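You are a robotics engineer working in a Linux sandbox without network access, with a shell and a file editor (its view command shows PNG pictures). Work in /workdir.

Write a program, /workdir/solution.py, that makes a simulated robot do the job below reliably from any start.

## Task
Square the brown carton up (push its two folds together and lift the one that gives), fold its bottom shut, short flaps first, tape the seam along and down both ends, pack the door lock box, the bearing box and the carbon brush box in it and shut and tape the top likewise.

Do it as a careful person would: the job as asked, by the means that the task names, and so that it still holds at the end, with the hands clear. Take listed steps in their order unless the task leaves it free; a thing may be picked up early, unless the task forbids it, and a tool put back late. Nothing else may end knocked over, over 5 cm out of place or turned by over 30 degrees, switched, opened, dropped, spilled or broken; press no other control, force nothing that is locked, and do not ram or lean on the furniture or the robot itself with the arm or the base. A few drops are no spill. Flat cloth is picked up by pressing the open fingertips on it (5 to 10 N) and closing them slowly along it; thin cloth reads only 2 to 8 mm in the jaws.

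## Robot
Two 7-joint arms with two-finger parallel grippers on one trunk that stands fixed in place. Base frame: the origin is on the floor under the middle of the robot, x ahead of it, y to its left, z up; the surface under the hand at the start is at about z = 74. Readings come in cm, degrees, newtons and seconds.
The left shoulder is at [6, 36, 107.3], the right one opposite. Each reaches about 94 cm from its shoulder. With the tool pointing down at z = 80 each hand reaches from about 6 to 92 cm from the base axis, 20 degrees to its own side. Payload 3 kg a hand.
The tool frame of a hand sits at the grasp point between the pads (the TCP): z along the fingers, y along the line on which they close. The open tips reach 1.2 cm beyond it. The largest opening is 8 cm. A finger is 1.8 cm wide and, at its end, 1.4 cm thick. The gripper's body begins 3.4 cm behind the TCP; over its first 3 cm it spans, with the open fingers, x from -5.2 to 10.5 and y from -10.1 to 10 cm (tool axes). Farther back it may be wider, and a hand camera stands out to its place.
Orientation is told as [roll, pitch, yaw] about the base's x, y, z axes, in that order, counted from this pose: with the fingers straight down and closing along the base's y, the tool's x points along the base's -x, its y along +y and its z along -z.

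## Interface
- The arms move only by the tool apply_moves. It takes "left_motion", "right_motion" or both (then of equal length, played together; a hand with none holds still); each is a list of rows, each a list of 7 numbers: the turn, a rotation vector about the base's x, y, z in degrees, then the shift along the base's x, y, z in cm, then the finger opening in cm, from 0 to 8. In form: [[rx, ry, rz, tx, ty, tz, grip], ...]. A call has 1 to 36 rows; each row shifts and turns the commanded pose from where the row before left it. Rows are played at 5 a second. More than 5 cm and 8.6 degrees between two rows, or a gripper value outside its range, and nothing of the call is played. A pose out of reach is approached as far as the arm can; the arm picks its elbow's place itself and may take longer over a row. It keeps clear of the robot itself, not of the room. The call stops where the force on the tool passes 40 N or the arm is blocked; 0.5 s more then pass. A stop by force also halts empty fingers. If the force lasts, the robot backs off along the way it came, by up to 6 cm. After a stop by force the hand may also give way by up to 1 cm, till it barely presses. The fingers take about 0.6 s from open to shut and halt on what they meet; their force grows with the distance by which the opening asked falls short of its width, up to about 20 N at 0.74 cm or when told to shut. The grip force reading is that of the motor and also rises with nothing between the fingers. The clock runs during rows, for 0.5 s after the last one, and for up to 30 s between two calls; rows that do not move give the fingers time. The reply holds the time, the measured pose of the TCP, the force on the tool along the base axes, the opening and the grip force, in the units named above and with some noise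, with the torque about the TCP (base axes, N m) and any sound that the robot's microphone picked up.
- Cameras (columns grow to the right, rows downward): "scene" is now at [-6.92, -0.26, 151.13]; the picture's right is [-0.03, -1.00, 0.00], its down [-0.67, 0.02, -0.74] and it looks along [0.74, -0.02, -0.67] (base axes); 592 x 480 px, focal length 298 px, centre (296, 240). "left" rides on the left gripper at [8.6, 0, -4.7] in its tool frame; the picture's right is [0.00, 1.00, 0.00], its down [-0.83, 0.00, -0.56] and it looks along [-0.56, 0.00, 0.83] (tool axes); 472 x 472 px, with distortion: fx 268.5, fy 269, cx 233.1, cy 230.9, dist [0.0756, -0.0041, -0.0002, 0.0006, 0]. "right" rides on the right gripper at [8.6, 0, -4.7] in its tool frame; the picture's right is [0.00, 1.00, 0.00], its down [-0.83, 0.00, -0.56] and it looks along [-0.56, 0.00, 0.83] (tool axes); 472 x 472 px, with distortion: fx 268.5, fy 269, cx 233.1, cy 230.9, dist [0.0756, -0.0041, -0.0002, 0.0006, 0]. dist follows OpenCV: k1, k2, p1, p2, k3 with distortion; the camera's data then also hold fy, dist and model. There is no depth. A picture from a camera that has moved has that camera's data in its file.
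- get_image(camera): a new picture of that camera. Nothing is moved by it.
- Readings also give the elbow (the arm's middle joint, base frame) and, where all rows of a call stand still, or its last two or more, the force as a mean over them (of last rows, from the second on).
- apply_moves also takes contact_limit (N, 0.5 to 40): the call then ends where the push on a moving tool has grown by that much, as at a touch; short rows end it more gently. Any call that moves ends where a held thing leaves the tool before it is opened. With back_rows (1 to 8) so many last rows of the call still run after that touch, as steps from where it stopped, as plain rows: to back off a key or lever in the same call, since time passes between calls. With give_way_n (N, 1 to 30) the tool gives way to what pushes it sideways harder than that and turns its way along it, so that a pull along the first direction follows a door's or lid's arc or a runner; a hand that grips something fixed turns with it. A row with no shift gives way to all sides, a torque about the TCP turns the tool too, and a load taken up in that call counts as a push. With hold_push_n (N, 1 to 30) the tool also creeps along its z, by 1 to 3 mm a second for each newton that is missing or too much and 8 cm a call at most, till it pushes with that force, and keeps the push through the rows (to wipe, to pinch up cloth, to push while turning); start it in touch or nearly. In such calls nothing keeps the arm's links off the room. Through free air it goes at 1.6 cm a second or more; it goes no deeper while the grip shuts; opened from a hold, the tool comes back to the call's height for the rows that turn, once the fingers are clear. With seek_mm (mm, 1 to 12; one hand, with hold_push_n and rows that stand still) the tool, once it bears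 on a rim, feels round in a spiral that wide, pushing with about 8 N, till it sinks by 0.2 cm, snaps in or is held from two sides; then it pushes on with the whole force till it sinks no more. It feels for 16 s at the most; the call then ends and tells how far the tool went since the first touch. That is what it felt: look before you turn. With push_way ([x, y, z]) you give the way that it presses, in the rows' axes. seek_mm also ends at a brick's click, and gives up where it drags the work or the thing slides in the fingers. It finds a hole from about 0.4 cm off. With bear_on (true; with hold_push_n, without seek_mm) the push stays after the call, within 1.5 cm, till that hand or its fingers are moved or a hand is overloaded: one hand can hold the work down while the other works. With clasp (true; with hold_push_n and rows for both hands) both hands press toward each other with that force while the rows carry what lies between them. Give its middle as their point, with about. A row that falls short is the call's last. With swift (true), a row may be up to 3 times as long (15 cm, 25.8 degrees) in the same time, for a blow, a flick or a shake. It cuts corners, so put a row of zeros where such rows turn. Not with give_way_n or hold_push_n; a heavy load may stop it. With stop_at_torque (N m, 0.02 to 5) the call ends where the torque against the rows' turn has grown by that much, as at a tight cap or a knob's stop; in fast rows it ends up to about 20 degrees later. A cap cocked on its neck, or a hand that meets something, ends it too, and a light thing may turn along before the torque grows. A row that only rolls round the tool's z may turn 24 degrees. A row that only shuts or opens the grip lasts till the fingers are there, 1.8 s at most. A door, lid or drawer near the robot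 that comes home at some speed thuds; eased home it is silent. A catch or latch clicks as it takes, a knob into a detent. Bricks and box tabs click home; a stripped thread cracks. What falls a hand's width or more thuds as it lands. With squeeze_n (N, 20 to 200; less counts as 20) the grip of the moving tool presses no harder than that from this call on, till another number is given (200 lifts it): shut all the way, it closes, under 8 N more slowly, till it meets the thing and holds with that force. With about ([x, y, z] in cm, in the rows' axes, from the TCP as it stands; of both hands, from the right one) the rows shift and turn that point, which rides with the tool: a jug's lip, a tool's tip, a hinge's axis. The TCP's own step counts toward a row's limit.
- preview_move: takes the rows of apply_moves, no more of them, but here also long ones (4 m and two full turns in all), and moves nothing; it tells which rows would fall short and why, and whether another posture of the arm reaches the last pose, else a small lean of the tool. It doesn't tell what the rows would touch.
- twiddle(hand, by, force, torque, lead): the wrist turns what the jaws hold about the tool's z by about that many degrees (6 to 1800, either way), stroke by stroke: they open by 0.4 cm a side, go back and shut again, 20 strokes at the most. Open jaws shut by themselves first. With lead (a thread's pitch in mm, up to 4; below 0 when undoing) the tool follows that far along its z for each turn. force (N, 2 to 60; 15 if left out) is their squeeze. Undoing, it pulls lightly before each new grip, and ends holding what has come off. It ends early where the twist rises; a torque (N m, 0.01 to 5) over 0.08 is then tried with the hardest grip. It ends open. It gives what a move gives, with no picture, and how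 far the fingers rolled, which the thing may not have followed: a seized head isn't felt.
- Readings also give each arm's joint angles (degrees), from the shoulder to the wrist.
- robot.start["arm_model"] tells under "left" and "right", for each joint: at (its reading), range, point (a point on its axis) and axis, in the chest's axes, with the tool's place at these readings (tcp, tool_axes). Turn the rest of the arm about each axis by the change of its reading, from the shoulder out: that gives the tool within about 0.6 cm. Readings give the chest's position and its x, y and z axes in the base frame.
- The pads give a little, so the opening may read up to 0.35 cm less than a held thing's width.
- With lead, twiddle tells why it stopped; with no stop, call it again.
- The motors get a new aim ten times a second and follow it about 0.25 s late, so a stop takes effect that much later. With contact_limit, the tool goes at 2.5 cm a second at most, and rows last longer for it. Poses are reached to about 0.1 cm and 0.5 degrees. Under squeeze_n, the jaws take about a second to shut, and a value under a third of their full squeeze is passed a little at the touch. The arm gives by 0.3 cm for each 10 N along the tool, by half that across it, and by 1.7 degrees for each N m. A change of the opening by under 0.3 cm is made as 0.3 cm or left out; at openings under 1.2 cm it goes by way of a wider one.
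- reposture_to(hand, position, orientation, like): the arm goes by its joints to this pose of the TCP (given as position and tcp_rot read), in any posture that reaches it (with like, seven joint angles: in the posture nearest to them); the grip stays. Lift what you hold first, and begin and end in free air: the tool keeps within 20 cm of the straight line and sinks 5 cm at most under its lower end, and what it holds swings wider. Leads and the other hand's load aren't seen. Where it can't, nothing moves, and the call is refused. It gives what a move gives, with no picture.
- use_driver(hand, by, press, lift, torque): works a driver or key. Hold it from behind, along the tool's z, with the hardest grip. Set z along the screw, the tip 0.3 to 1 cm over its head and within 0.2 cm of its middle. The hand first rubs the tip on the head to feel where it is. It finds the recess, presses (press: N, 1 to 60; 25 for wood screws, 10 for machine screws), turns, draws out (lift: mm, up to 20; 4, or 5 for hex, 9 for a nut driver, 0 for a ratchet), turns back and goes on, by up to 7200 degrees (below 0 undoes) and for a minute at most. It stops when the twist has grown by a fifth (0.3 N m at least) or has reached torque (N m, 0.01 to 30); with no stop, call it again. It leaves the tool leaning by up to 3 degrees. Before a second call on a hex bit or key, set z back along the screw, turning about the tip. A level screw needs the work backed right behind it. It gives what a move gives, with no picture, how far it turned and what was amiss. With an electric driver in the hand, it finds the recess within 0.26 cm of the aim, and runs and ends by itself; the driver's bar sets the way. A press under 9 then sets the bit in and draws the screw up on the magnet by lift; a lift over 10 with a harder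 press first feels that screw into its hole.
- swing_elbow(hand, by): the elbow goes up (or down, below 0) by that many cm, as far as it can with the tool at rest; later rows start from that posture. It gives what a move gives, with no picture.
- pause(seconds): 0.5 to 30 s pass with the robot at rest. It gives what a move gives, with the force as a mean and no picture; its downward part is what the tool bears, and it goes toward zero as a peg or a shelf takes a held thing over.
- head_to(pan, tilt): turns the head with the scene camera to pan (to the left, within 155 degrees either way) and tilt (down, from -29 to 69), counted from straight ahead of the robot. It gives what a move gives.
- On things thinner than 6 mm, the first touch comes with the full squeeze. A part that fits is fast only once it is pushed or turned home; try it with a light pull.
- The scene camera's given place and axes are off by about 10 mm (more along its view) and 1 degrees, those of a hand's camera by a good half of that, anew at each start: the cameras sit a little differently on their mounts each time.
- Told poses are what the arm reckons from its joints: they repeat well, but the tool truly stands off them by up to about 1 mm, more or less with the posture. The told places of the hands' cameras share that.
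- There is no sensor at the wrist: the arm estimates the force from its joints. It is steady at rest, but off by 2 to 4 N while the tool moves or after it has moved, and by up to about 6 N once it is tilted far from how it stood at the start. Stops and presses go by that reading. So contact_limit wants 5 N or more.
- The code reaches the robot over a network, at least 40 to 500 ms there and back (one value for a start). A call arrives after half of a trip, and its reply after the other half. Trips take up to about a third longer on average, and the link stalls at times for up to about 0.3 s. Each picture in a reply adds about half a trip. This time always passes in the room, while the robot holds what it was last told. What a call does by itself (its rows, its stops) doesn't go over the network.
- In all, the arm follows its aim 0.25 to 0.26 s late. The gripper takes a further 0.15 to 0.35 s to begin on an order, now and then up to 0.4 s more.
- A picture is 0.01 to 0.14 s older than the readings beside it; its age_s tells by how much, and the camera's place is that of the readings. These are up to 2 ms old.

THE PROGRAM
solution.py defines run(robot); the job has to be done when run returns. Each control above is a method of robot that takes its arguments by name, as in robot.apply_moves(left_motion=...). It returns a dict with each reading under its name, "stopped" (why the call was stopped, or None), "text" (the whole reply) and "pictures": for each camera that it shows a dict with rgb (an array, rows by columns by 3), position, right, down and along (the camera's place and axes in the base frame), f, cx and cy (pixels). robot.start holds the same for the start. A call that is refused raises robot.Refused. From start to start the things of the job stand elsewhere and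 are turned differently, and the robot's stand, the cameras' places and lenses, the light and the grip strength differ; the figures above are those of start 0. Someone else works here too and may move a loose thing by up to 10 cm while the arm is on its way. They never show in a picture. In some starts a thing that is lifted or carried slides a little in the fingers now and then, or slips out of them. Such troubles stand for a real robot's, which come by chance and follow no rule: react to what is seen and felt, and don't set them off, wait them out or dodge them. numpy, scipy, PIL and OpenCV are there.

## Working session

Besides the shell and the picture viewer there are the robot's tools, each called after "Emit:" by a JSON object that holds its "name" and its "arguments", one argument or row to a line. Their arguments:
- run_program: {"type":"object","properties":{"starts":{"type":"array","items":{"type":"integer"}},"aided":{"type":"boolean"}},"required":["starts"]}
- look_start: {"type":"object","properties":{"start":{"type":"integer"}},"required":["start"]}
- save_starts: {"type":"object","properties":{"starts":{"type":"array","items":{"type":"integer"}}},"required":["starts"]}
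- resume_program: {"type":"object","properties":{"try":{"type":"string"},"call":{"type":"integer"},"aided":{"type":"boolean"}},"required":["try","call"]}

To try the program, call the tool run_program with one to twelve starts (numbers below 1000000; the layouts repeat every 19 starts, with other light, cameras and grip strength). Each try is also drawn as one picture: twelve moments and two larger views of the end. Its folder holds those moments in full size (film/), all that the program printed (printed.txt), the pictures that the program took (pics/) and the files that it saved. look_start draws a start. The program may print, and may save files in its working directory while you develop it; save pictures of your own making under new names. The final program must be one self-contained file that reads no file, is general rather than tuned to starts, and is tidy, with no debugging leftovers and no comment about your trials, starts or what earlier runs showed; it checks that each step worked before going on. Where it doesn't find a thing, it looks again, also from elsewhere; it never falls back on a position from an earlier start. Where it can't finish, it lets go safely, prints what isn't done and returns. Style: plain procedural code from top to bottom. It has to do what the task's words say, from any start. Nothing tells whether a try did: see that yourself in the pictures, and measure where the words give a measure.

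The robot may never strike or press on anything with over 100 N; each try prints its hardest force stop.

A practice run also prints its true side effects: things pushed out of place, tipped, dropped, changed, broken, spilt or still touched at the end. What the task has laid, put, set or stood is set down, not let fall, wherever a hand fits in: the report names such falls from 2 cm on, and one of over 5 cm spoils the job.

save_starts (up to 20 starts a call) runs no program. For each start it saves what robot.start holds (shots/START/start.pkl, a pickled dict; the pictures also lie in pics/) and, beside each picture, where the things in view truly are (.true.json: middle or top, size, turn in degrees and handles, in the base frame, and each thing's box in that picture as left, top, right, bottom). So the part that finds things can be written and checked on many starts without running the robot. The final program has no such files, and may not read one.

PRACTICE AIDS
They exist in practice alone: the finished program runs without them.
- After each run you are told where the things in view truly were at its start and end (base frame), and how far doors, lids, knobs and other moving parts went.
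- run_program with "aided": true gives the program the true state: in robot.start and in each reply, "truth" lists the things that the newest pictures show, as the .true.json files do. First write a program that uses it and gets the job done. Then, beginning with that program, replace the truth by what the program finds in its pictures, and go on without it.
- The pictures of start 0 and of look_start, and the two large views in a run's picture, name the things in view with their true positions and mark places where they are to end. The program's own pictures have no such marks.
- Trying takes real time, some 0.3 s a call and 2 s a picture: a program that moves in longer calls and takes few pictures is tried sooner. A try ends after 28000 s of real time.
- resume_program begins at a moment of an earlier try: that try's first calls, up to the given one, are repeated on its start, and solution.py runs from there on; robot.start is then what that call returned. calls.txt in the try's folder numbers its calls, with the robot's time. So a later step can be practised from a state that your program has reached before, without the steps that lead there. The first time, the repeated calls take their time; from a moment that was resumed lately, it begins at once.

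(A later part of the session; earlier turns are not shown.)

View /tmp/m.png

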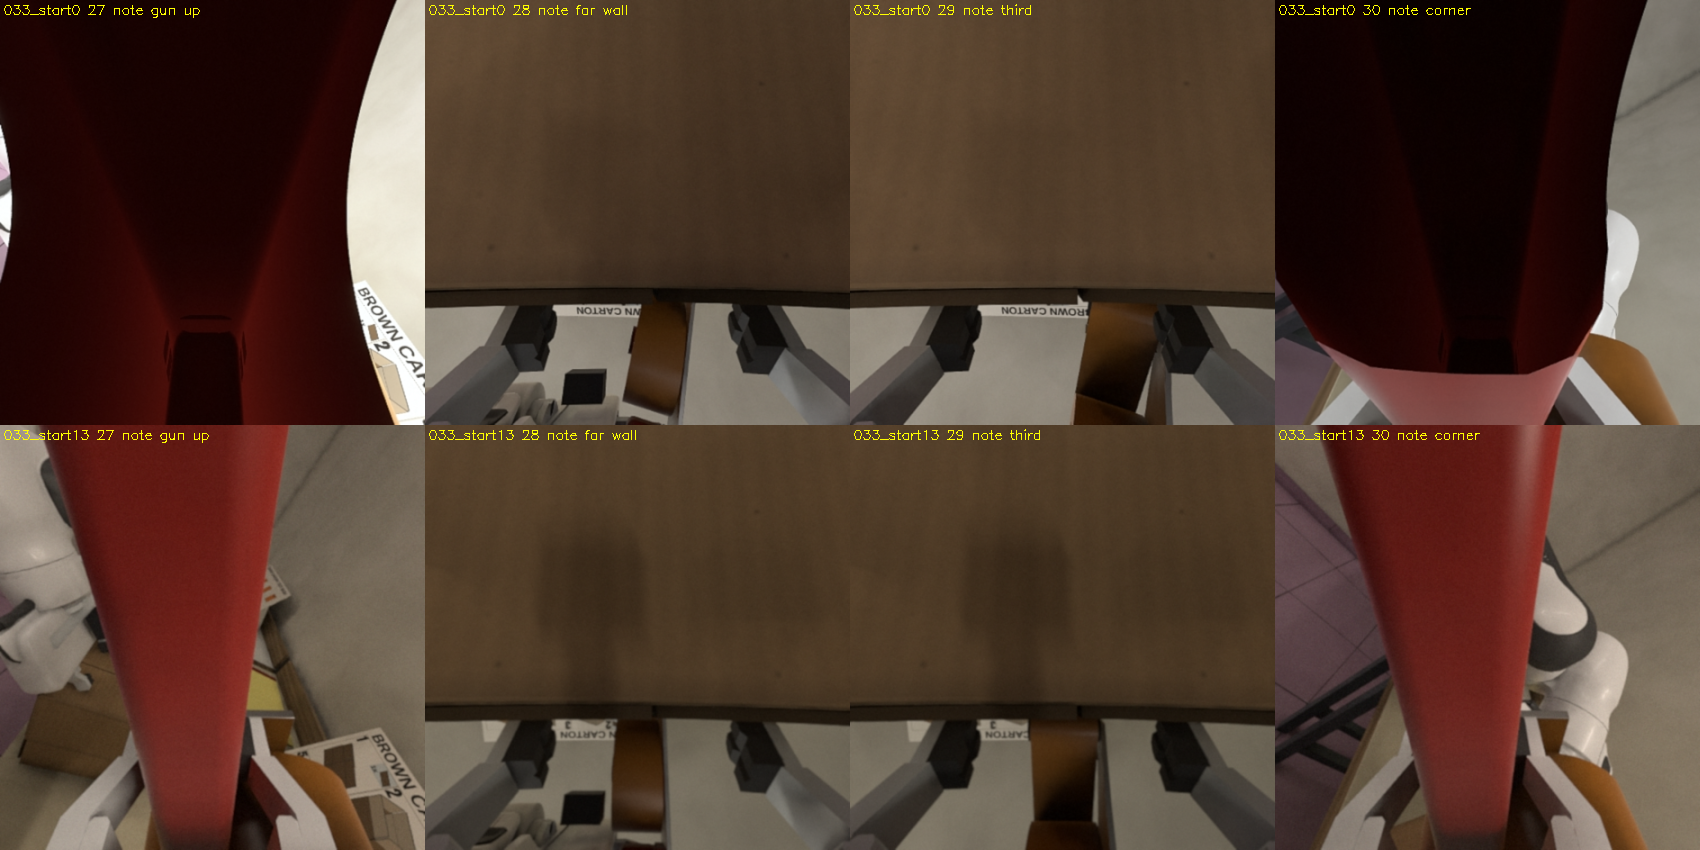

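```bash
cd /workdir; ls; ls dev dev/p runs; wc -l dev/p/*.py; cat dev/build.py
```

```text
dev
pics
runs
shots
solution.py
start0
dev:
base0.py
build.py
cam.py
edges.pkl
edges.py
kin.py
lay.py
lg.py
mont.py
p
s1.py
short.txt

dev/p:
a_head.py
b_truth.py
c_steps.py
z_run.py

runs:
002_start0
003_start0
004_start13
005_start13
006_start13
007_start9
008_start9
009_start7
010_start7
011_start7
012_start7
013_start7
014_start7
015_start7
016_start7
017_start7
018_start7
019_start7
020_start7
021_start7
022_start7
023_start7
024_start7
025_start7
026_start7
027_start7
028_start7
029_start7
030_start7
031_start0
032_start0
033_start0
033_start13
  211 dev/p/a_head.py
   94 dev/p/b_truth.py
  488 dev/p/c_steps.py
   33 dev/p/z_run.py
  826 total
# build.py MODE [stop=N] [from=RUNDIR:STAGE]
import sys,pickle,glob
rd=lambda n:open('/workdir/dev/p/'+n).read()
mode=sys.argv[1]; o=dict(a.split('=') for a in sys.argv[2:])
def loadall(p):
    out=[]
    with open(p,'rb') as f:
        while True:
            try: out.append(pickle.load(f))
            except EOFError: return out
res=None
if 'from' in o:
    d,n=o['from'].split(':'); d=glob.glob('/workdir/runs/'+d+'*')[0]
    st=[s for s in loadall(d+'/stages.pkl') if s[0]==int(n)][-1]
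    res=pickle.dumps(st); print('resume',d[9:],'call',st[1])
tail=rd('z_run.py')%(res,int(o.get('stop',99)))
if mode=='truth': s=rd('a_head.py')+rd('b_truth.py')%open('/workdir/dev/edges.pkl','rb').read()+rd('c_steps.py')+tail
elif mode=='check': s=rd('a_head.py')+rd('b_vision.py')+rd('c_steps.py')+rd('d_check.py')+tail
else: s=rd('a_head.py')+rd('b_vision.py')+rd('c_steps.py')
compile(s,'solution.py','exec'); open('/workdir/solution.py','w').write(s)
```

```bash
cd /workdir/dev; cat p/a_head.py
```

```text
"""Square up a flat carton, tape its bottom, pack three boxes in it and tape its top.

Lengths are in cm and angles in degrees. A pose is (position, rotation matrix, finger opening).
A site is (position on the floor, yaw): a frame with x away from the robot and y to its left.
"""
import cv2
import numpy as np
from scipy.optimize import least_squares
from scipy.spatial.transform import Rotation

X, Y, Z = np.eye(3)
BASE = (np.zeros(3), 0.0)
SIDE = {'left': 1, 'right': -1}
TABLE = 74.0
SAFE = 108.0                                # tool height that clears the carton with its flaps up
REACH = 78.5                                # level distance from a shoulder for an upright tool
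CAMERA = np.array([8.6, 0.0, -4.7])         # hand camera in the tool frame

LONG, SHORT = 10.15, 7.2                    # from the carton's middle to its end and side walls
BOARD, WALL, FLAP = 0.35, 10.1, 7.1         # board thickness, wall height, flap length
BOTTOM_RIM, TOP_RIM = 91.2, 84.25           # height of the long flaps' hinges, bottom up and top up
FLARE = -50.0                               # lean of the top flaps once they are bent out of the way
BOXES = {'door lock box': (9.2, 5.2, 4.0), 'bearing box': (5.2, 5.2, 2.0), 'carbon brush box': (7.5, 4.0, 2.6)}
ROLLER = np.array([-17.9, -3.5, -1.0])      # the held gun's roller in the tool frame

state = {}


class Trouble(Exception):
    """A step did not work."""


class Slipped(Trouble):
    """A held thing left the fingers."""


# ---------------------------------------------------------------- geometry

def cos(angle):
    return np.cos(np.radians(angle))


def sin(angle):
    return np.sin(np.radians(angle))


def unit(vector):
    return np.asarray(vector, float) / np.linalg.norm(vector)


def turn_about(axis, angle):
    return Rotation.from_rotvec(unit(axis) * angle, degrees=True).as_matrix()


def rotz(angle):
    return np.array([[cos(angle), -sin(angle), 0], [sin(angle), cos(angle), 0], [0, 0, 1]])


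def wrap(angle, period=360):
    return (angle + period / 2) % period - period / 2


def axes(z, x):
    """Tool rotation with the fingers along z and the camera's side toward x."""
    z = unit(z)
    x = unit(x - z * (np.asarray(x) @ z))
    return np.column_stack([x, np.cross(z, x), z])


def upright(yaw=0.0, lean=0.0):
    """Fingers down, the camera's side at the back, leaning forward by lean."""
    return rotz(yaw) @ axes([sin(lean), 0, -cos(lean)], -X)


def pose(point, rotation, opening, part=(0, 0, 0)):
    """The pose that brings a part of the tool to a point."""
    return np.asarray(point, float) - rotation @ np.asarray(part, float), rotation, opening


def raised(target, by):
    return target[0] + Z * by, target[1], target[2]


def opened(target, opening):
    return target[0], target[1], opening


def site_at(x, y, yaw):
    return np.array([x, y, 0.0]), float(yaw)


def point_on(site, point):
    return site[0] + np.asarray(point, float) @ rotz(site[1]).T


def pose_on(site, target):
    return point_on(site, target[0]), rotz(site[1]) @ target[1], target[2]


def between(site, goal, share):
    return site[0] + (goal[0] - site[0]) * share, site[1] + (goal[1] - site[1]) * share


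def stretch(hand, point):
    """Level distance of a point from a hand's shoulder."""
    return np.hypot(point[0] - 6, point[1] - 36 * SIDE[hand])


def gap_to(points, site, size):
    """Least level distance of points from a rectangle, below 0 inside it."""
    over = np.abs((np.atleast_2d(points) - site[0]) @ rotz(site[1]))[:, :2] - np.array(size[:2]) / 2
    return (np.linalg.norm(np.maximum(over, 0), axis=1) + np.minimum(over.max(axis=1), 0)).min()


def footprint(site, size):
    steps = np.linspace(-0.5, 0.5, 5)
    return point_on(site, [[a * size[0], b * size[1], 0] for a in steps for b in steps])


# ---------------------------------------------------------------- moving

def measured(hand):
    reply = state['reply']
    rotation = Rotation.from_euler('xyz', reply[hand + '_tcp_rot'], degrees=True).as_matrix() @ upright()
    return np.array(reply[hand + '_position'], float), rotation, state[hand][2]


def push(hand):
    return np.array(state['reply'][hand + '_wrist_force'], float)


def width(hand):
    return state['reply'][hand + '_gripper_width']


def wait(seconds):
    state['reply'] = state['robot'].pause(seconds=seconds)


def go(left=None, right=None, site=BASE, step=3.5, turn=7.5, **options):
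    """Move through lists of poses given on a site. Tells whether a touch ended the move early."""
    paths = {hand: [state[hand]] + [pose_on(site, p) for p in path]
             for hand, path in (('left', left), ('right', right)) if path}
    rows = {hand: [] for hand in paths}
    for i in range(1, len(left or right) + 1):
        legs = {hand: (Rotation.from_matrix(path[i][1] @ path[i - 1][1].T).as_rotvec(degrees=True),
                       path[i][0] - path[i - 1][0], path[i][2]) for hand, path in paths.items()}
        count = max(1, *(int(np.ceil(max(np.linalg.norm(spin) / turn, np.linalg.norm(shift) / step) - 1e-6))
                         for spin, shift, _ in legs.values()))
        for hand, (spin, shift, opening) in legs.items():
            rows[hand] += [[*map(float, spin / count), *map(float, shift / count), float(opening)]] * count
    stopped, state['heard'] = None, ''
    for first in range(0, max(map(len, rows.values())), 36):
        motions = {hand + '_motion': hand_rows[first:first + 36] for hand, hand_rows in rows.items()}
        state['reply'] = state['robot'].apply_moves(**motions, **options)
        state['heard'] += str(state['reply'].get('heard') or '')
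        stopped = state['reply']['stopped']
        if stopped:
            break
    missed = 0
    for hand, path in paths.items():
        state[hand] = path[-1]
        missed = max(missed, np.linalg.norm(measured(hand)[0] - path[-1][0]))
    if stopped or missed > 2.5 or 'hold_push_n' in options:
        for hand in paths:
            state[hand] = measured(hand)
    if stopped and 'left the tool' in stopped:
        raise Slipped(stopped)
    if stopped and 'as much as was asked' not in stopped:
        raise Trouble(stopped)
    if not stopped and missed > 2.5 and 'hold_push_n' not in options:
        raise Trouble('a hand fell %.0f cm short of its aim' % missed)
    return bool(stopped)


def go_both(pairs, site, **options):
    return go([pair[0] for pair in pairs], [pair[1] for pair in pairs], site, **options)


def travel(left=None, right=None, site=BASE, height=SAFE):
    """Bring hands that are in free air to poses: up to a clear height, across and down."""
    paths = {}
    for hand, target in (('left', left), ('right', right)):
        if target:
            start = state[hand] = measured(hand)
            target = pose_on(site, target)
            paths[hand] = [raised(start, max(0, height - start[0][2])),
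                           raised(target, max(0, height - target[0][2])), target]
    go(**paths, step=4.5)


def elbows_up(*hands):
    """Keep the arms in the posture that leaves their wrists the most room."""
    for hand in hands:
        if abs(state['reply'][hand + '_joint angles'][2]) > 35:
            state['reply'] = state['robot'].swing_elbow(hand=hand, by=25)
            print('   elbow', hand, state['reply'][hand + '_joint angles'], state['reply'][hand + '_elbow'], state['reply']['time'])


def rest_pose(hand):
    return pose([44, 40 * SIDE[hand] - 5, SAFE], upright(), 8)


def grip(hand, opening):
    go(**{hand: [opened(state[hand], opening)] * 3})


def gaze(target, heading, distance, lean=0.0, opening=8):
    """The pose from which a hand's camera has a target clear of the fingers in its picture."""
    rotation = upright(heading, lean)
    return pose(target, rotation, opening, CAMERA + distance * np.array([-sin(24), 0, cos(24)]))
```

```bash
cd /workdir/dev; cat p/c_steps.py
```

```text
# ---------------------------------------------------------------- the boxes

def box_grips(box, obstacles):
    """Upright grips on a box with the room that each leaves beside the fingers, the best first."""
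    site, size = box
    grips = []
    for quarter in range(4):
        length, across = (size[0], size[1]) if quarter % 2 == 0 else (size[1], size[0])
        yaw = wrap(site[1] + 90 * quarter)
        if across > 6 or not -125 <= yaw <= 85:
            continue
        for shift in (0, -0.2 * length, 0.2 * length):
            for opening in (min(8, across + 2.6), across + 1.2):
                point = point_on((site[0], yaw), [shift, 0, max(TABLE + 1.7, TABLE + size[2] - 1.2)])
                fingers = point_on((point, yaw), [[x, side * (opening / 2 + y), 0]
                                                  for x in (-0.9, 0.9) for y in (0, 1, 2) for side in (-1, 1)])
                room = min([1.0] + [gap_to(fingers, *other) for other in obstacles])
                cost = abs(yaw + 20) / 400 + abs(shift) / 8 - opening / 6 - room
                if stretch('left', point) <= REACH:
                    grips.append((cost, room, pose(point, upright(yaw), opening)))
    return [grip[1:] for grip in sorted(grips, key=lambda grip: grip[0])]


def end_grips(box, obstacles):
    """Leaning grips on one end of a long box; once the tool is upright, the other end hangs low."""
    site, size = box
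    grips = []
    for yaw in (wrap(site[1]), wrap(site[1] + 180)):
        point = point_on((site[0], yaw), [size[0] / 2 - 1.6, 0, TABLE + size[2] - 0.6])
        rotation = upright(yaw, -22)
        fingers = point_on((point, yaw), [[x, side * y, 0] for x in (-1, 2) for y in (3.8, 5.8) for side in (-1, 1)])
        if -135 <= yaw <= 90 and stretch('left', point - 22 * rotation[:, 2]) <= REACH - 2:
            grips.append((min([1.0] + [gap_to(fingers, *other) for other in obstacles]), pose(point, rotation, 7.6)))
    return sorted(grips, key=lambda grip: -grip[0])


def others(name):
    return [thing for other, thing in state['on table'].items() if other != name]


def slide(hand, press, site, goal):
    """Press the fingertips on a light thing at a pose on its site and slide it to another site."""
    go(**{hand: [raised(press, 1.0)]}, site=site, step=2)
    go(**{hand: [raised(press, -0.6)]}, site=site, step=0.2, contact_limit=6)
    press = raised(press, state[hand][0][2] - press[0][2])
    go(**{hand: [pose_on(between(site, goal, share), press) for share in np.linspace(0, 1, 9)]},
       step=1.2, turn=3, hold_push_n=7)
    go(**{hand: [raised(state[hand], 5)]}, step=2)


def draw_box_near(name):
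    site, size = state['on table'][name]
    heading = np.degrees(np.arctan2(site[0][1] - 36, site[0][0] - 6))
    start = (site[0], heading)
    far = stretch('left', site[0]) - (REACH - 3)
    goals = [(site[0] - rotz(heading + aside) @ X * far / cos(aside), heading) for aside in (0, -25, 25, -45, 45)]
    goal = max(goals, key=lambda goal: min([2.0] + [gap_to(footprint((goal[0], site[1]), size), *other)
                                                    for other in others(name)]))
    press = pose([0, 0, TABLE + size[2]], upright(0, 30), 1.0, (0.9, 0, 1.2))
    travel(left=raised(press, 5), site=start, height=90)
    slide('left', press, start, goal)
    state['on table'][name] = ((goal[0], site[1]), size)


def take_box(name, grips_of):
    """Grip a box and lift it a little. Gives the grip, or None where there is no grip of that kind."""
    for _ in range(8):
        box = find_box(name)
        if stretch('left', box[0][0]) > REACH - 0.5:
            draw_box_near(name)
            continue
        grips = grips_of(box, others(name))
        if not grips or (grips_of is end_grips and grips[0][0] < 0.2):
            return None
        target = grips[0][1]
        travel(left=raised(target, 8), height=88)
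        if not box_is_at(name, box):
            continue
        go(left=[raised(target, 3)])
        if go(left=[target], step=0.5, contact_limit=12):
            go(left=[raised(target, 8)])
            continue
        grip('left', 0)
        if min(abs(width('left') - side) for side in box[1][:2]) < 0.7:
            return opened(target, 0)
        go(left=[target] * 3 + [raised(target, 8)])
    raise Trouble('the %s could not be gripped' % name)


def out_of_the_way(site, size):
    corners = footprint(site, size)
    local = (corners - state['spot'][0]) @ rotz(state['spot'][1])
    return local[:, 1].min() >= 29 or local[:, 0].min() >= 23


def parking_site(name):
    """A free place near the table's front edge, beside the room that the hands need at the carton."""
    size = state['on table'][name][1]
    best = None
    for x in np.arange(-8, 24, 1.0):
        for y in np.arange(31, 48, 1.0):
            for yaw in (0, 90):
                site = (point_on(state['spot'], [x, y, 0]), state['spot'][1] + yaw)
                corners = footprint(site, size)
                if stretch('left', site[0]) > REACH - 2 or not out_of_the_way(site, size) or not on_table(corners, 1.5):
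                    continue
                room = min([3.2] + [gap_to(corners, *other) for other in others(name)])
                cost = x + 0.2 * y + yaw / 90 - 12 * room
                if room > 0.8 and (best is None or cost < best[0]):
                    best = cost, site
    if best is None:
        raise Trouble('there is no room to put the %s aside' % name)
    return best[1]


def put_aside(name):
    for _ in range(4):
        try:
            held = take_box(name, box_grips)
            site, size = state['on table'][name]
            goal = parking_site(name)
            spins = [goal[1] - site[1] + 180 * k for k in range(-2, 3)]
            yaw = np.degrees(np.arctan2(-held[1][1, 0], -held[1][0, 0]))
            spin = min(spins, key=lambda spin: abs(yaw + spin + 30))
            local = (held[0] - site[0], held[1], 0)
            way = [pose_on(between((site[0], 0), (goal[0], spin), share), local) for share in np.linspace(0, 1, 4)]
            go(left=[raised(held, 2)], step=1)
            go(left=[raised(p, 4.7) for p in way] + [raised(way[-1], 1)], step=3)
            go(left=[raised(way[-1], 0.05)], step=0.4)
            kept = width('left') > 1
            opening = min(8, width('left') + 1.6)
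            go(left=[opened(way[-1], opening)] * 4 + [raised(opened(way[-1], opening), 10)])
            if kept:
                state['on table'][name] = (goal, size)
                return
        except Slipped:
            print('the %s slipped from the fingers' % name)
            go(left=[raised(opened(state['left'], 8), 10)])
    raise Trouble('the %s could not be put aside' % name)


def make_room():
    names = sorted(BOXES, key=lambda name: -state['on table'][name][0][0][1])
    names.sort(key=lambda name: stretch('left', state['on table'][name][0][0]) > REACH - 0.5)
    for name in names:
        if not out_of_the_way(*state['on table'][name]):
            put_aside(name)
    travel(left=rest_pose('left'), height=95)


def pack(name, site, ahead, height):
    """Set a box down in the carton with the upright tool that far past its middle and at that height."""
    for _ in range(4):
        try:
            held = take_box(name, end_grips if name == 'door lock box' else box_grips)
            if held is None:
                put_aside(name)
                continue
            box_site, size = state['on table'][name]
            if name != 'door lock box':
                ahead_now = ahead - (held[0] - box_site[0]) @ held[1][:, 0]
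                target = pose([ahead_now, 0, max(80.45, height + held[0][2] - TABLE)], upright(), 0)
            else:
                target = pose([ahead, 0, height], upright(), 0)
            go(left=[raised(held, 2)], step=1)
            travel(left=raised(target, 14), site=site, height=97)
            go(left=[raised(target, 2)], site=site, step=2)
            if width('left') < 1:
                raise Slipped()
            go(left=[target], site=site, step=0.3, contact_limit=7)
            free = opened(state['left'], min(8, width('left') + 2))
            go(left=[free] * 4 + [raised(free, 16)], step=2.5)
        except Slipped:
            print('the %s slipped from the fingers' % name)
            go(left=[raised(opened(state['left'], 8), 10)])
        if box_is_packed(name, site):
            del state['on table'][name]
            return
    raise Trouble('the %s is not in the carton' % name)


# ---------------------------------------------------------------- squaring the carton up

def bring_flat_carton():
    """Slide the flat carton to the working spot. Its site lies under the middle of its lower wall."""
    middle = np.array([0, -7.0, 0])
    for _ in range(5):
        flat = find_flat()
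        off = (flat[0] - state['spot'][0]) @ rotz(state['spot'][1])
        if abs(off[0]) < 2 and abs(off[1]) < 2 and abs(flat[1] - state['spot'][1]) < 7:
            del state['on table']['carton']
            return
        start = (point_on(flat, middle), flat[1])
        goal = (point_on(state['spot'], middle), state['spot'][1])
        press = pose([-1, 0, TABLE + 1.0], upright(), 8, (0, 0, 1.2))
        travel(right=raised(press, 5), site=start, height=95)
        slide('right', press, start, goal)
        state['carton'] = state['spot']
    raise Trouble('the flat carton could not be brought into reach')


def square_up():
    flat = state['carton']
    # Squeeze the two folds together; the right one gives and is led up along its arc.
    rotation = axes([0, -sin(4), -cos(4)], Y)

    def squeeze(inward, fold, height):
        return (pose([0, 10 - inward, TABLE + 0.3], rotation, 0, (-0.9, 0, 1.2)),
                pose([0, -fold + inward, TABLE + height], rotation, 0, (0.9, 0, 1.2)))

    def arc(angle, inward):
        return squeeze(inward, 10 + 14 * cos(angle), 14 * sin(angle) - 0.3)

    apart = squeeze(-1.5, 24, 0.2)
    travel(raised(apart[0], 6), raised(apart[1], 6), flat, height=95)
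    go_both([apart], flat, step=1.2)
    go_both([squeeze(0, 24, 0.2)], flat, step=0.4)
    go_both([squeeze(0.2 * i, 24, 0.2 + 0.15 * i) for i in range(1, 9) for _ in range(2)], flat)
    note('squeezed')
    go_both([arc(*step) for step in ((10, 0.9), (15, 0.6), (20, 0.45), (30, 0.35), (40, 0.3), (50, 0.3))], flat, step=0.5)
    note('lifted')
    go(right=[arc(angle, 0)[1] for angle in (40, 30, 20)] + [squeeze(0, 26, 4)[1]], site=flat, step=1)
    go_both([squeeze(-2, 24, 4), (raised(squeeze(-3, 24, 4)[0], 14), raised(squeeze(-3, 24, 4)[1], 10))], flat)
    note('released')

    # With the left hand as a stop, the right one rolls the walls on and past square, since they spring back.
    def stop(y, height=0.3):
        return pose([0, y, TABLE + height], axes([0, -cos(40), -sin(40)], Z), 0, (-0.9, 0, 1.2))

    def roll(angle, lift, back=0.0):
        fold = 10 + 14 * cos(angle) + BOARD * sin(angle)
        point = [0, -fold + 5.4 - back, TABLE + 0.7 + 14 * sin(angle) + lift]
        return pose(point, axes([0, sin(20), -cos(20)], -X), 4.5, (0, 2.25, 1.2))

    go([pose_on(BASE, (raised(stop(13), 14)[0], upright(), 0)), stop(13, 10)],
       [raised(roll(20, 0, 3), 10), raised(roll(20, 0, 3), 6)], flat)
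    go([stop(12.3), stop(10.8)], [roll(20, 0.4, 2.5), roll(20, 0.2, 1.2)], flat, step=1)
    go(right=[roll(20, 0.2)] + [roll(angle, np.interp(angle, [60, 70, 80], [0.1, -0.1, -0.5])) for angle in range(30, 81, 10)]
       + [roll(83, -1.4)], site=flat, step=0.7)
    note('80')
    go(left=[stop(14, 3), stop(22, 22)], site=flat)
    note('alone', 'scene')
    go(right=[roll(90, -1.4), roll(100, -1.3)], site=flat, step=0.7)
    note('100', 'scene')
    go(right=[roll(110, -1.0), roll(120, -0.7), roll(130, -0.5), roll(138, -0.5)], site=flat, step=0.7)
    note('over', 'scene')
    go(right=[roll(angle, -0.3) for angle in (130, 120, 110, 100, 90)] + [roll(90, 3, 1.5), roll(90, 8, 3)], site=flat, step=0.9)
    find_carton('lying')


# ---------------------------------------------------------------- turning the carton

def clasp(point, half, roll):
    """Both hands on the walls that face sideways, that far from a point and rolled about the line between them."""
    up = turn_about(Y, roll) @ Z
    return [pose(point + side * half * Y, axes(-side * cos(25) * Y - sin(25) * up, up), 6, (0.9, 0, 1.2))
            for side in (1, -1)]


def tip_over(half, point, roll, ahead, beyond, height):
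    """Take the carton between both hands at a point and tip it away from the robot by a quarter turn.

    It is set down that far ahead of the working spot, with the hands that far beyond its middle and at that height.
    """
    site, point, half = state['carton'], np.array(point, float), half + BOARD / 2
    state['carton'] = (point_on(state['spot'], X * ahead), state['spot'][1])
    goal = (point_on(state['carton'], X * beyond), state['spot'][1])
    tight = half - 0.5
    travel(*clasp(point + Z * 10, half + 3.5, roll), site)
    go_both([clasp(point, half + 2.5, roll), clasp(point, half + 0.8, roll)], site, step=2.5)
    go_both([clasp(point, tight, roll)], site, step=0.3)
    note('clasped')
    go_both([clasp(point * [1, 1, 0] + Z * 92, tight, roll)], site, step=1.5)
    go_both([[pose_on(between(site, goal, share), hand) for hand in clasp(point * [1 - share, 1, 0] + Z * 92, tight, roll + 90 * share)]
             for share in np.linspace(0, 1, 19)[1:]], BASE, turn=5.5)
    note('tipped')
    go_both([clasp(Z * (height + 1), tight, roll + 90)], goal, step=1.5)
    go_both([clasp(Z * height, tight, roll + 90), clasp(Z * height, half + 0.8, roll + 90)], goal, step=0.4)
    go_both([clasp(Z * height, half + 2.5, roll + 90), clasp(Z * (height + 10), half + 3.5, roll + 90),
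             clasp(Z * SAFE - X * 5, half + 7, -45)], goal)


def spin(site, half, rim, lean):
    """Pinch the near flap and turn the carton on the table until that flap is on the right."""
    def pinch(opening, back=0.0):
        along = Z * cos(lean) - X * sin(lean)
        return pose(-X * half + Z * rim + along * (5.5 + back), axes(-along, Y), opening)

    goal = (state['spot'][0], state['spot'][1] + 90)
    travel(rest_pose('left'), pose_on(site, pinch(4, 7)))
    go(right=[pinch(4)], site=site, step=2)
    grip('right', 0)
    if width('right') < 0.1:
        go(right=[pinch(4)] * 3 + [pinch(4, 7)], site=site)
        raise Trouble('the flap was not caught')
    go(right=[raised(pose_on(between(site, goal, share), pinch(0)), 0.1) for share in np.linspace(0, 1, 19)[1:]], turn=5)
    go(right=[pinch(4)] * 3 + [pinch(4, 7)], site=goal)
    state['carton'] = state['spot']


# ---------------------------------------------------------------- the flaps

def on_flaps(half, hinge, angle, radius, lean, up=0.0, gap=0.9):
    """Each hand with its inner finger at the flap on its side, which leans inward by angle."""
    poses = []
    for side in (1, -1):
        out = Y * side
        along, face = Z * cos(angle) - out * sin(angle), out * cos(angle) + Z * sin(angle)
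        point = out * half + Z * (hinge + up) + along * radius + face * gap
        poses.append(pose(point, axes(-Z * cos(lean) - out * sin(lean), -X), 8, (0, -side * 4.7, 0.5)))
    return poses


def fold_short_flaps(site, rim, lean):
    """Fold them far into the carton, so that they spring back to level."""
    def at(angle, up=0.0):
        radius = np.interp(angle, [-75, -50, 0, 90, 170], [8, 6.5, 4, 3, 3.2])
        return on_flaps(LONG, rim - BOARD, angle, radius, np.interp(angle, [-50, 0, 100, 160], [35, 20, 20, 0]), up)

    first = int(lean) - 30
    travel(*at(first, 8), site)
    go_both([at(first)], site, step=2)
    go_both([at(angle) for angle in range(first + 10, 171, 10)], site, step=1)
    note('short in')
    go_both([at(angle) for angle in range(160, 70, -10)] + [at(60, 12)], site, step=1.5)


def fold_long_flaps(site, rim, lean):
    """Crease them level; they spring back half way."""
    def at(angle, up=0.0):
        return on_flaps(SHORT, rim, angle, np.interp(angle, [-75, -50, 0, 90], [8, 6.5, 5, 3.5]), 35, up)

    first = int(lean) - 30
    travel(*at(first, 9), site)
    go_both([at(first)], site, step=2)
    go_both([at(angle) for angle in [*range(first + 10, 81, 10), 88]], site, step=1)
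    note('long in')
    go_both([at(60), at(30), at(0), at(0, 10)], site, step=1.5)


def bend_flaps_out(site, half, hinge):
    def at(angle, up=0.0, gap=-0.9):
        return on_flaps(half, hinge, angle, 4.8, 20, up, gap)

    travel(*at(12, 9, -1.2), site)
    go_both([at(12, 0, -1.2)], site, step=2)
    go_both([at(angle) for angle in range(0, -101, -10)], site, step=1.2)
    go_both([at(-80), at(-60), at(-40), at(-25), at(-25, 9)], site, step=1.5)


def straddle(rim, height):
    """The left hand over the near end of the seam, one fingertip on each long flap."""
    return pose([-6.5, 0, rim + 0.2 + height], upright(0, 40), 7, (0.9, 0, 1.2))


# ---------------------------------------------------------------- the tape

def take_gun():
    """Grip the gun by the neck of its handle. Gives the grip."""
    for _ in range(6):
        gun = find_gun()
        target = pose_on(gun, pose([0, 0, TABLE + 1.9], upright(), 5))
        travel(right=raised(target, 9), height=92)
        if not gun_is_at(gun):
            continue
        go(right=[raised(target, 3)])
        if not go(right=[target], step=0.5, contact_limit=12):
            grip('right', 0)
            wait(0.5)
            if 1.8 < width('right') < 2.7:
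                return opened(target, 0)
        go(right=[opened(state['right'], 5)] * 3 + [raised(target, 9)])
    raise Trouble('the tape gun could not be gripped')


def roller_at(rim, x, z, slope, y=0.0):
    """The gun on the seam with its roller at a place relative to the middle of the shut top."""
    return pose([x, y, rim + 0.2 + z], axes(Y, [-cos(slope), 0, sin(slope)]), 0, ROLLER)


def tape_seam(site, rim):
    def at(x, z, slope, y=0.0):
        return roller_at(rim, x, z, slope, y)

    held = take_gun()
    drawn_back = pose([60, held[0][1], 100], held[1], 0)
    go(right=[raised(held, 3)], step=1)
    go(right=[raised(held, 12), drawn_back, pose_on(site, at(6, 6, 60, -25))])
    note('gun up', 'right')
    go(right=[at(13, 5, 80, -12), at(13, 5, 80), at(13, -5, 80)], site=site, step=3)
    go(right=[at(10.6, -5, 80)], site=site, step=0.4)
    note('far wall', 'left')
    go(right=[at(10.6, -1, 80), at(10.5, 0, 78), at(10.3, 0.5, 76), at(9, 0.6, 72), at(7, 0.6, 68), at(3, 0.6, 65)],
       site=site, step=0.5, turn=2)
    note('third', 'left')

    def beside(height, y=5.8):
        return pose([-1, y, rim + 0.2 + height], axes([0, -cos(42), -sin(42)], Y), 8, (0.9, 0, 1.2))

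    away = straddle(rim, 3)
    go(left=[(away[0] - X * 3, away[1], 7), pose([-12, 16, rim + 8], upright(-40, 45), 8), beside(6, 10), beside(2)], site=site)
    go(left=[beside(-1.0)], site=site, step=0.5)
    note('beside')
    go(right=[at(0, 0.5, 58), at(-6, 0.5, 48), at(-10.3, 0.5, 42), at(-11.3, 0.4, 40), at(-12, 0.1, 38), at(-12.3, -0.6, 36)],
       site=site, step=0.7, turn=2)
    note('corner', 'right')
    go(right=[at(-12, -1.3, 35), at(-11.4, -2, 35), at(-11.1, -3, 35), at(-11.1, -6.3, 35)], site=site, step=0.5, turn=2)
    note('near wall')
    go(right=[at(-11.1, -6.3, 45)], site=site, turn=2)
    note('cut')
    go(right=[at(-15, -6.3, 45)], site=site, step=1)
    go(right=[at(-15, 3, 45, -22)], site=site)
    go(left=[beside(3), beside(10, 14)], site=site)
    go(right=[drawn_back, raised(held, 10), raised(held, 1.5)], step=3)
    go(right=[held], step=0.4)
    go(right=[opened(held, 5)] * 4 + [raised(opened(held, 5), 14)])


def fold_shut(rim, lean):
    fold_short_flaps(state['carton'], rim, lean)
    spin(find_carton('short in', rim, lean), SHORT, rim, lean)
    fold_long_flaps(find_carton('spun', rim, lean), rim, lean)
    find_carton('roof', rim)


def tape_shut(rim):
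    travel(left=straddle(rim, 9), site=state['carton'])
    go(left=[straddle(rim, -1.0)], site=state['carton'], step=0.6)
    note('straddled')
    tape_seam(find_carton('shut', rim, hands=('right',)), rim)
    find_carton('shut', rim)


# ---------------------------------------------------------------- the job

def stand_up():
    tip_over(LONG, [0, 0, 84], -50, 0, 2.6, 86.15)
    find_carton('open', BOTTOM_RIM)


def turn_over():
    tip_over(SHORT, [0, 0, 86.1], -60, 2, 0, 84.3)
    find_carton('on end')
    tip_over(SHORT, [-1, 0, 85.6], -70, 0, 1.3, 80.3)
    find_carton('upright', TOP_RIM)


def open_out():
    bend_flaps_out(state['carton'], SHORT, TOP_RIM)
    spin(find_carton('long out', TOP_RIM), LONG, TOP_RIM - BOARD, 0)
    bend_flaps_out(find_carton('long out spun', TOP_RIM), LONG, TOP_RIM - BOARD)
    find_carton('open', TOP_RIM, FLARE)


def pack_boxes():
    travel(right=rest_pose('right'))
    pack('door lock box', state['carton'], 2.4, 80.35)
    pack('bearing box', state['carton'], 0.9, 78.5)
    pack('carbon brush box', state['carton'], 0.9, 80.5)
    find_carton('open', TOP_RIM, FLARE)


STEPS = (('look over the table', survey, ()),
         ('make room', make_room, ()),
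         ('bring the flat carton near', bring_flat_carton, ()),
         ('square the carton up', square_up, ()),
         ('stand it bottom up', stand_up, ()),
         ('fold the bottom shut', fold_shut, (BOTTOM_RIM, 0)),
         ('tape the bottom', tape_shut, (BOTTOM_RIM,)),
         ('turn the carton over', turn_over, ()),
         ('bend the top flaps out', open_out, ()),
         ('pack the boxes', pack_boxes, ()),
         ('fold the top shut', fold_shut, (TOP_RIM, FLARE)),
         ('tape the top', tape_shut, (TOP_RIM,)))


def run(robot):
    state.update(robot=robot, reply=robot.start, left=(None, None, 8), right=(None, None, 8))
    state.update(left=measured('left'), right=measured('right'))
    for number, (_, step, arguments) in enumerate(STEPS):
        try:
            step(*arguments)
        except (Trouble, robot.Refused) as trouble:
            print('stopped: %s. Not done: %s.' % (trouble, ', '.join(name for name, _, _ in STEPS[number:])))
            break
    travel(rest_pose('left'), rest_pose('right'))
```

```bash
cd /workdir/dev; cat p/b_truth.py p/z_run.py lg.py cam.py
```

```text
# ---------------------------------------------------------------- dev: truth instead of vision
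import pickle
EDGES = pickle.loads(%r)
LOG = []
def snap(cam, tag, **meta):
    r = state['robot'].get_image(camera=cam)
    T = {t['name'].replace('brown carton ', ''): t for t in r.get('truth', [])}
    pic = dict(r['pictures'][cam])
    pic['rgb'] = cv2.imencode('.png', pic['rgb'])[1]
    LOG.append(dict(tag=tag, cam=cam, pic=pic, truth=T, reply={k: v for k, v in r.items() if k not in ('pictures', 'text', 'truth')}, **meta))
    with open('log.pkl', 'ab') as f: pickle.dump(LOG.pop(), f)
    return T
def flaps(T):
    return ' '.join(''.join(w[0] + w[1] * (w in ('back', 'bottom')) for w in k.split()) + '=%%.0f' %% t['now'] for k, t in sorted(T.items()) if 'now' in t)
def note(tag, cam=None):
    r = state['reply']
    print(tag, 't%%.0f' %% r['time'], *["| %%s %%s F%%s w%%s q%%s" %% (h[0], np.round(r[h + '_position'], 1).tolist(), np.round(r[h + '_wrist_force']).astype(int).tolist(), r[h + '_gripper_width'], np.round(r[h + '_joint angles']).astype(int).tolist()) for h in SIDE], state.get('heard'))
    if cam: print('   ', flaps(snap(cam, 'note ' + tag)))
def as_box(t):
    return site_at(*t['centre'][:2], t['yaw']), tuple(t['size'])
def as_gun(t):
    return (np.array([*t['handles'][0][:2], 0]) + rotz(t['yaw']) @ X * 5.8, t['yaw'])
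def as_flat(t):
    return site_at(*t['centre'][:2], t['yaw'] + 90)
def on_table(points, margin):
    return points[:, 0].min() > state['edge'] + margin and points[:, 1].max() < state['left edge'] - margin
def survey():
    travel(gaze([74, 15, TABLE], -10, 52, 5), gaze([74, -42, TABLE], 0, 52, 5))
    T = {**{t['name']: t for t in state['robot'].start.get('truth', [])}, **snap('left', 'survey'), **snap('right', 'survey'), **snap('scene', 'survey')}
    key = min(EDGES, key=lambda k: np.linalg.norm(np.array(k) - np.r_[T['door lock box']['centre'][:2], T['bearing box']['centre'][:2]]))
    state['edge'], state['left edge'] = EDGES[key]
    flat = as_flat(T['brown carton'])
    state['on table'] = {n: as_box(T[n]) for n in BOXES}
    state['on table']['carton'] = ((point_on(flat, [0, -7, 0]), flat[1]), (24.3, 34))
    state['gun'] = as_gun(T['red tape gun'])
    g = T['red tape gun']
    reach = point_on(state['gun'], [[7, 9.5, 0], [-12, 2, 0], [19, -2, 0]])[:, 1].max()
    y = max(reach + 33, min(-6, state['left edge'] - 44))
    state['spot'] = site_at(state['edge'] + 12, y, 0)
    print('spot', state['spot'], 'edges', EDGES[key], 'gun reach', reach)
    state['carton'] = flat
def find_box(name):
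    site, size = state['on table'][name]
    heading = np.degrees(np.arctan2(site[0][1] - 36, site[0][0] - 6))
    travel(left=gaze(site[0] + Z * 76, heading, 28, 5), height=92)
    T = snap('left', 'box', name=name)
    if name not in T: T = snap('scene', 'box', name=name)
    state['on table'][name] = as_box(T[name])
    print(name, T[name]['centre'], T[name]['yaw'], T[name]['tilt'])
    return state['on table'][name]
def box_is_at(name, box):
    T = snap('left', 'box near', name=name)
    return name in T and np.linalg.norm(as_box(T[name])[0][0] - box[0][0]) < 0.5
def box_is_packed(name, site):
    T = snap('left', 'packed', name=name)
    print('packed?', [(n, T[n]['centre'], T[n]['yaw'], T[n]['tilt']) for n in BOXES if n in T], site)
    return name in T and np.linalg.norm(as_box(T[name])[0][0] - site[0]) < 9
def find_gun():
    travel(right=gaze(state['gun'][0] + Z * 77, state['gun'][1], 32, 0), height=100)
    T = snap('right', 'gun')
    if 'red tape gun' in T: state['gun'] = as_gun(T['red tape gun']); print('gun', state['gun'], T['red tape gun']['tilt'])
    return state['gun']
def gun_is_at(gun):
    T = snap('right', 'gun near')
    return 'red tape gun' not in T or np.linalg.norm(as_gun(T['red tape gun'])[0] - gun[0]) < 0.5
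def find_flat():
    flat = state['carton']
    c = point_on(flat, [0, -7, TABLE])
    travel(right=gaze(c + X * 2, 20, 42, 0), height=95)
    T = snap('right', 'flat')
    if 'brown carton' not in T: T = snap('scene', 'flat')
    print('flat', as_flat(T['brown carton']), flaps(T))
    state['carton'] = as_flat(T['brown carton'])
    return state['carton']
def find_carton(shape, rim=0, lean=0, hands=('left', 'right')):
    site = state['carton']
    travel(**{h: gaze(site[0] + Z * (max(rim, 84) - 4), -55 * SIDE[h], 45, 12) for h in hands})
    elbows_up(*hands)
    T = {}
    for h in hands: T.update(snap(h, 'carton', shape=shape, rim=rim, lean=lean, guess=site))
    if 'brown carton' not in T or 'back wall' not in T: T.update(snap('scene', 'carton', shape=shape, rim=rim, lean=lean, guess=site))
    P = lambda k: np.array(T[k]['centre'])
    if 'brown carton' in T and 'back wall' in T: c = (P('brown carton') + P('back wall')) / 2
    elif 'left wall' in T and 'right wall' in T: c = (P('left wall') + P('right wall')) / 2
    elif 'inside' in T and shape not in ('lying', 'on end'): c = np.array(T['inside']['top'])
    else: c = site[0]; print('no truth', list(T))
    if shape == 'on end' and 'brown carton' in T and 'back wall' in T:
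        d = P('brown carton') - P('back wall'); yaw = np.degrees(np.arctan2(d[1], d[0]))
    else: yaw = T['brown carton']['yaw'] if 'brown carton' in T else T['inside']['yaw'] if 'inside' in T else site[1]
    new = state['carton'] = site_at(c[0], c[1], wrap(yaw, 90))
    print('== %%s t%%.0f' %% (shape, state['reply']['time']), np.round(c, 1), 'moved', np.round(new[0] - site[0], 1)[:2], 'yaw', new[1], flaps(T), 'q', *[np.round(state['reply'][h + '_joint angles']).astype(int).tolist() for h in SIDE])
    return new

import pickle as _pk, traceback as _tb
RESUME = %r
STOP = %r
class _Count:
    def __init__(self, robot): self._r = robot; self.n = 0; self.start = robot.start; self.Refused = robot.Refused
    def __getattr__(self, k):
        f = getattr(self._r, k)
        def call(*a, **kw):
            self.n += 1
            return f(*a, **kw)
        return call
def run(robot):
    robot = _Count(robot)
    state.update(robot=robot, reply=robot.start, left=(None, None, 8), right=(None, None, 8))
    state.update(left=measured('left'), right=measured('right'))
    first = 0
    if RESUME:
        first, robot.n, saved = _pk.loads(RESUME)
        state.update(saved)
    for number, (name, step, arguments) in enumerate(STEPS):
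        if number < first: continue
        with open('stages.pkl', 'ab') as f: _pk.dump((number, robot.n, {k: v for k, v in state.items() if k not in ('robot', 'reply')}), f)
        if number == STOP: return
        print('#', number, name, 'call', robot.n, 't', state['reply']['time'])
        try:
            step(*arguments)
        except (Trouble, robot.Refused) as trouble:
            print('NOT DONE:', name, '-', trouble, '| line', [f.name + ':' + str(f.lineno) for f in _tb.extract_tb(trouble.__traceback__)][1:])
            note('trouble', 'scene')
            return
    travel(rest_pose('left'), rest_pose('right'))
    print('ALL DONE', state['reply']['time'])
import pickle,glob,cv2,numpy as np,sys
def loadall(p):
    out=[]
    with open(p,'rb') as f:
        while True:
            try: out.append(pickle.load(f))
            except EOFError: return out
def log(d):
    L=loadall(glob.glob('/workdir/runs/'+d+'*')[0]+'/log.pkl')
    for e in L: e['pic']['rgb']=cv2.imdecode(e['pic']['rgb'],1)
    return L
def sheet(ims,cols,out='/tmp/m.png',scale=1,labels=None):
    ims=[cv2.resize(np.ascontiguousarray(i),None,fx=scale,fy=scale,interpolation=cv2.INTER_AREA if scale<1 else cv2.INTER_CUBIC) for i in ims]
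    h=max(i.shape[0] for i in ims);w=max(i.shape[1] for i in ims)
    W=np.zeros((h*((len(ims)+cols-1)//cols),w*cols,3),np.uint8)
    for k,i in enumerate(ims):
        if labels: cv2.putText(i,str(labels[k]),(3,14),0,0.45,(255,255,0),1)
        W[k//cols*h:k//cols*h+i.shape[0],k%cols*w:k%cols*w+i.shape[1]]=i
    cv2.imwrite(out,W[...,::-1])
if __name__=='__main__':
    ims=[];lab=[]
    for d in sys.argv[4:]:
        for i,e in enumerate(log(d)):
            if any(k in e['tag']+' '+e.get('shape','')+' '+e['cam'] for k in sys.argv[3].split(',')): ims.append(e['pic']['rgb']);lab.append(f"{d} {i} {e['tag']} {e.get('shape','')}")
    sheet(ims,int(sys.argv[1]),scale=float(sys.argv[2]),labels=lab)
import json, numpy as np, cv2
from PIL import Image
def load(p):
    c=json.load(open(p.replace('.png','.json'))); c['rgb']=np.array(Image.open(p).convert('RGB')); return c
def KD(c):
    return np.array([[c['f'],0,c['cx']],[0,c.get('fy',c['f']),c['cy']],[0,0,1.]]),np.array(c.get('dist',[0]*5),float)
def ray(c,u,v):
    K,D=KD(c); x,y=cv2.undistortPoints(np.array([[[u,v]]],float),K,D)[0,0]
    d=np.array(c['along'])+x*np.array(c['right'])+y*np.array(c['down']); return np.array(c['position']),d/np.linalg.norm(d)
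def onz(c,u,v,z):
    o,d=ray(c,u,v); return o+d*(z-o[2])/d[2]
def proj(c,P):
    P=np.atleast_2d(P)-np.array(c['position']); M=np.array([c['right'],c['down'],c['along']])
    K,D=KD(c); return cv2.projectPoints((P@M.T).reshape(-1,1,3),np.zeros(3),np.zeros(3),K,D)[0][:,0]
def tri(obs):
    A=np.zeros((3,3));b=np.zeros(3)
    for c,u,v in obs:
        o,d=ray(c,u,v);M=np.eye(3)-np.outer(d,d);A+=M;b+=M@o
    return np.linalg.solve(A,b)
```

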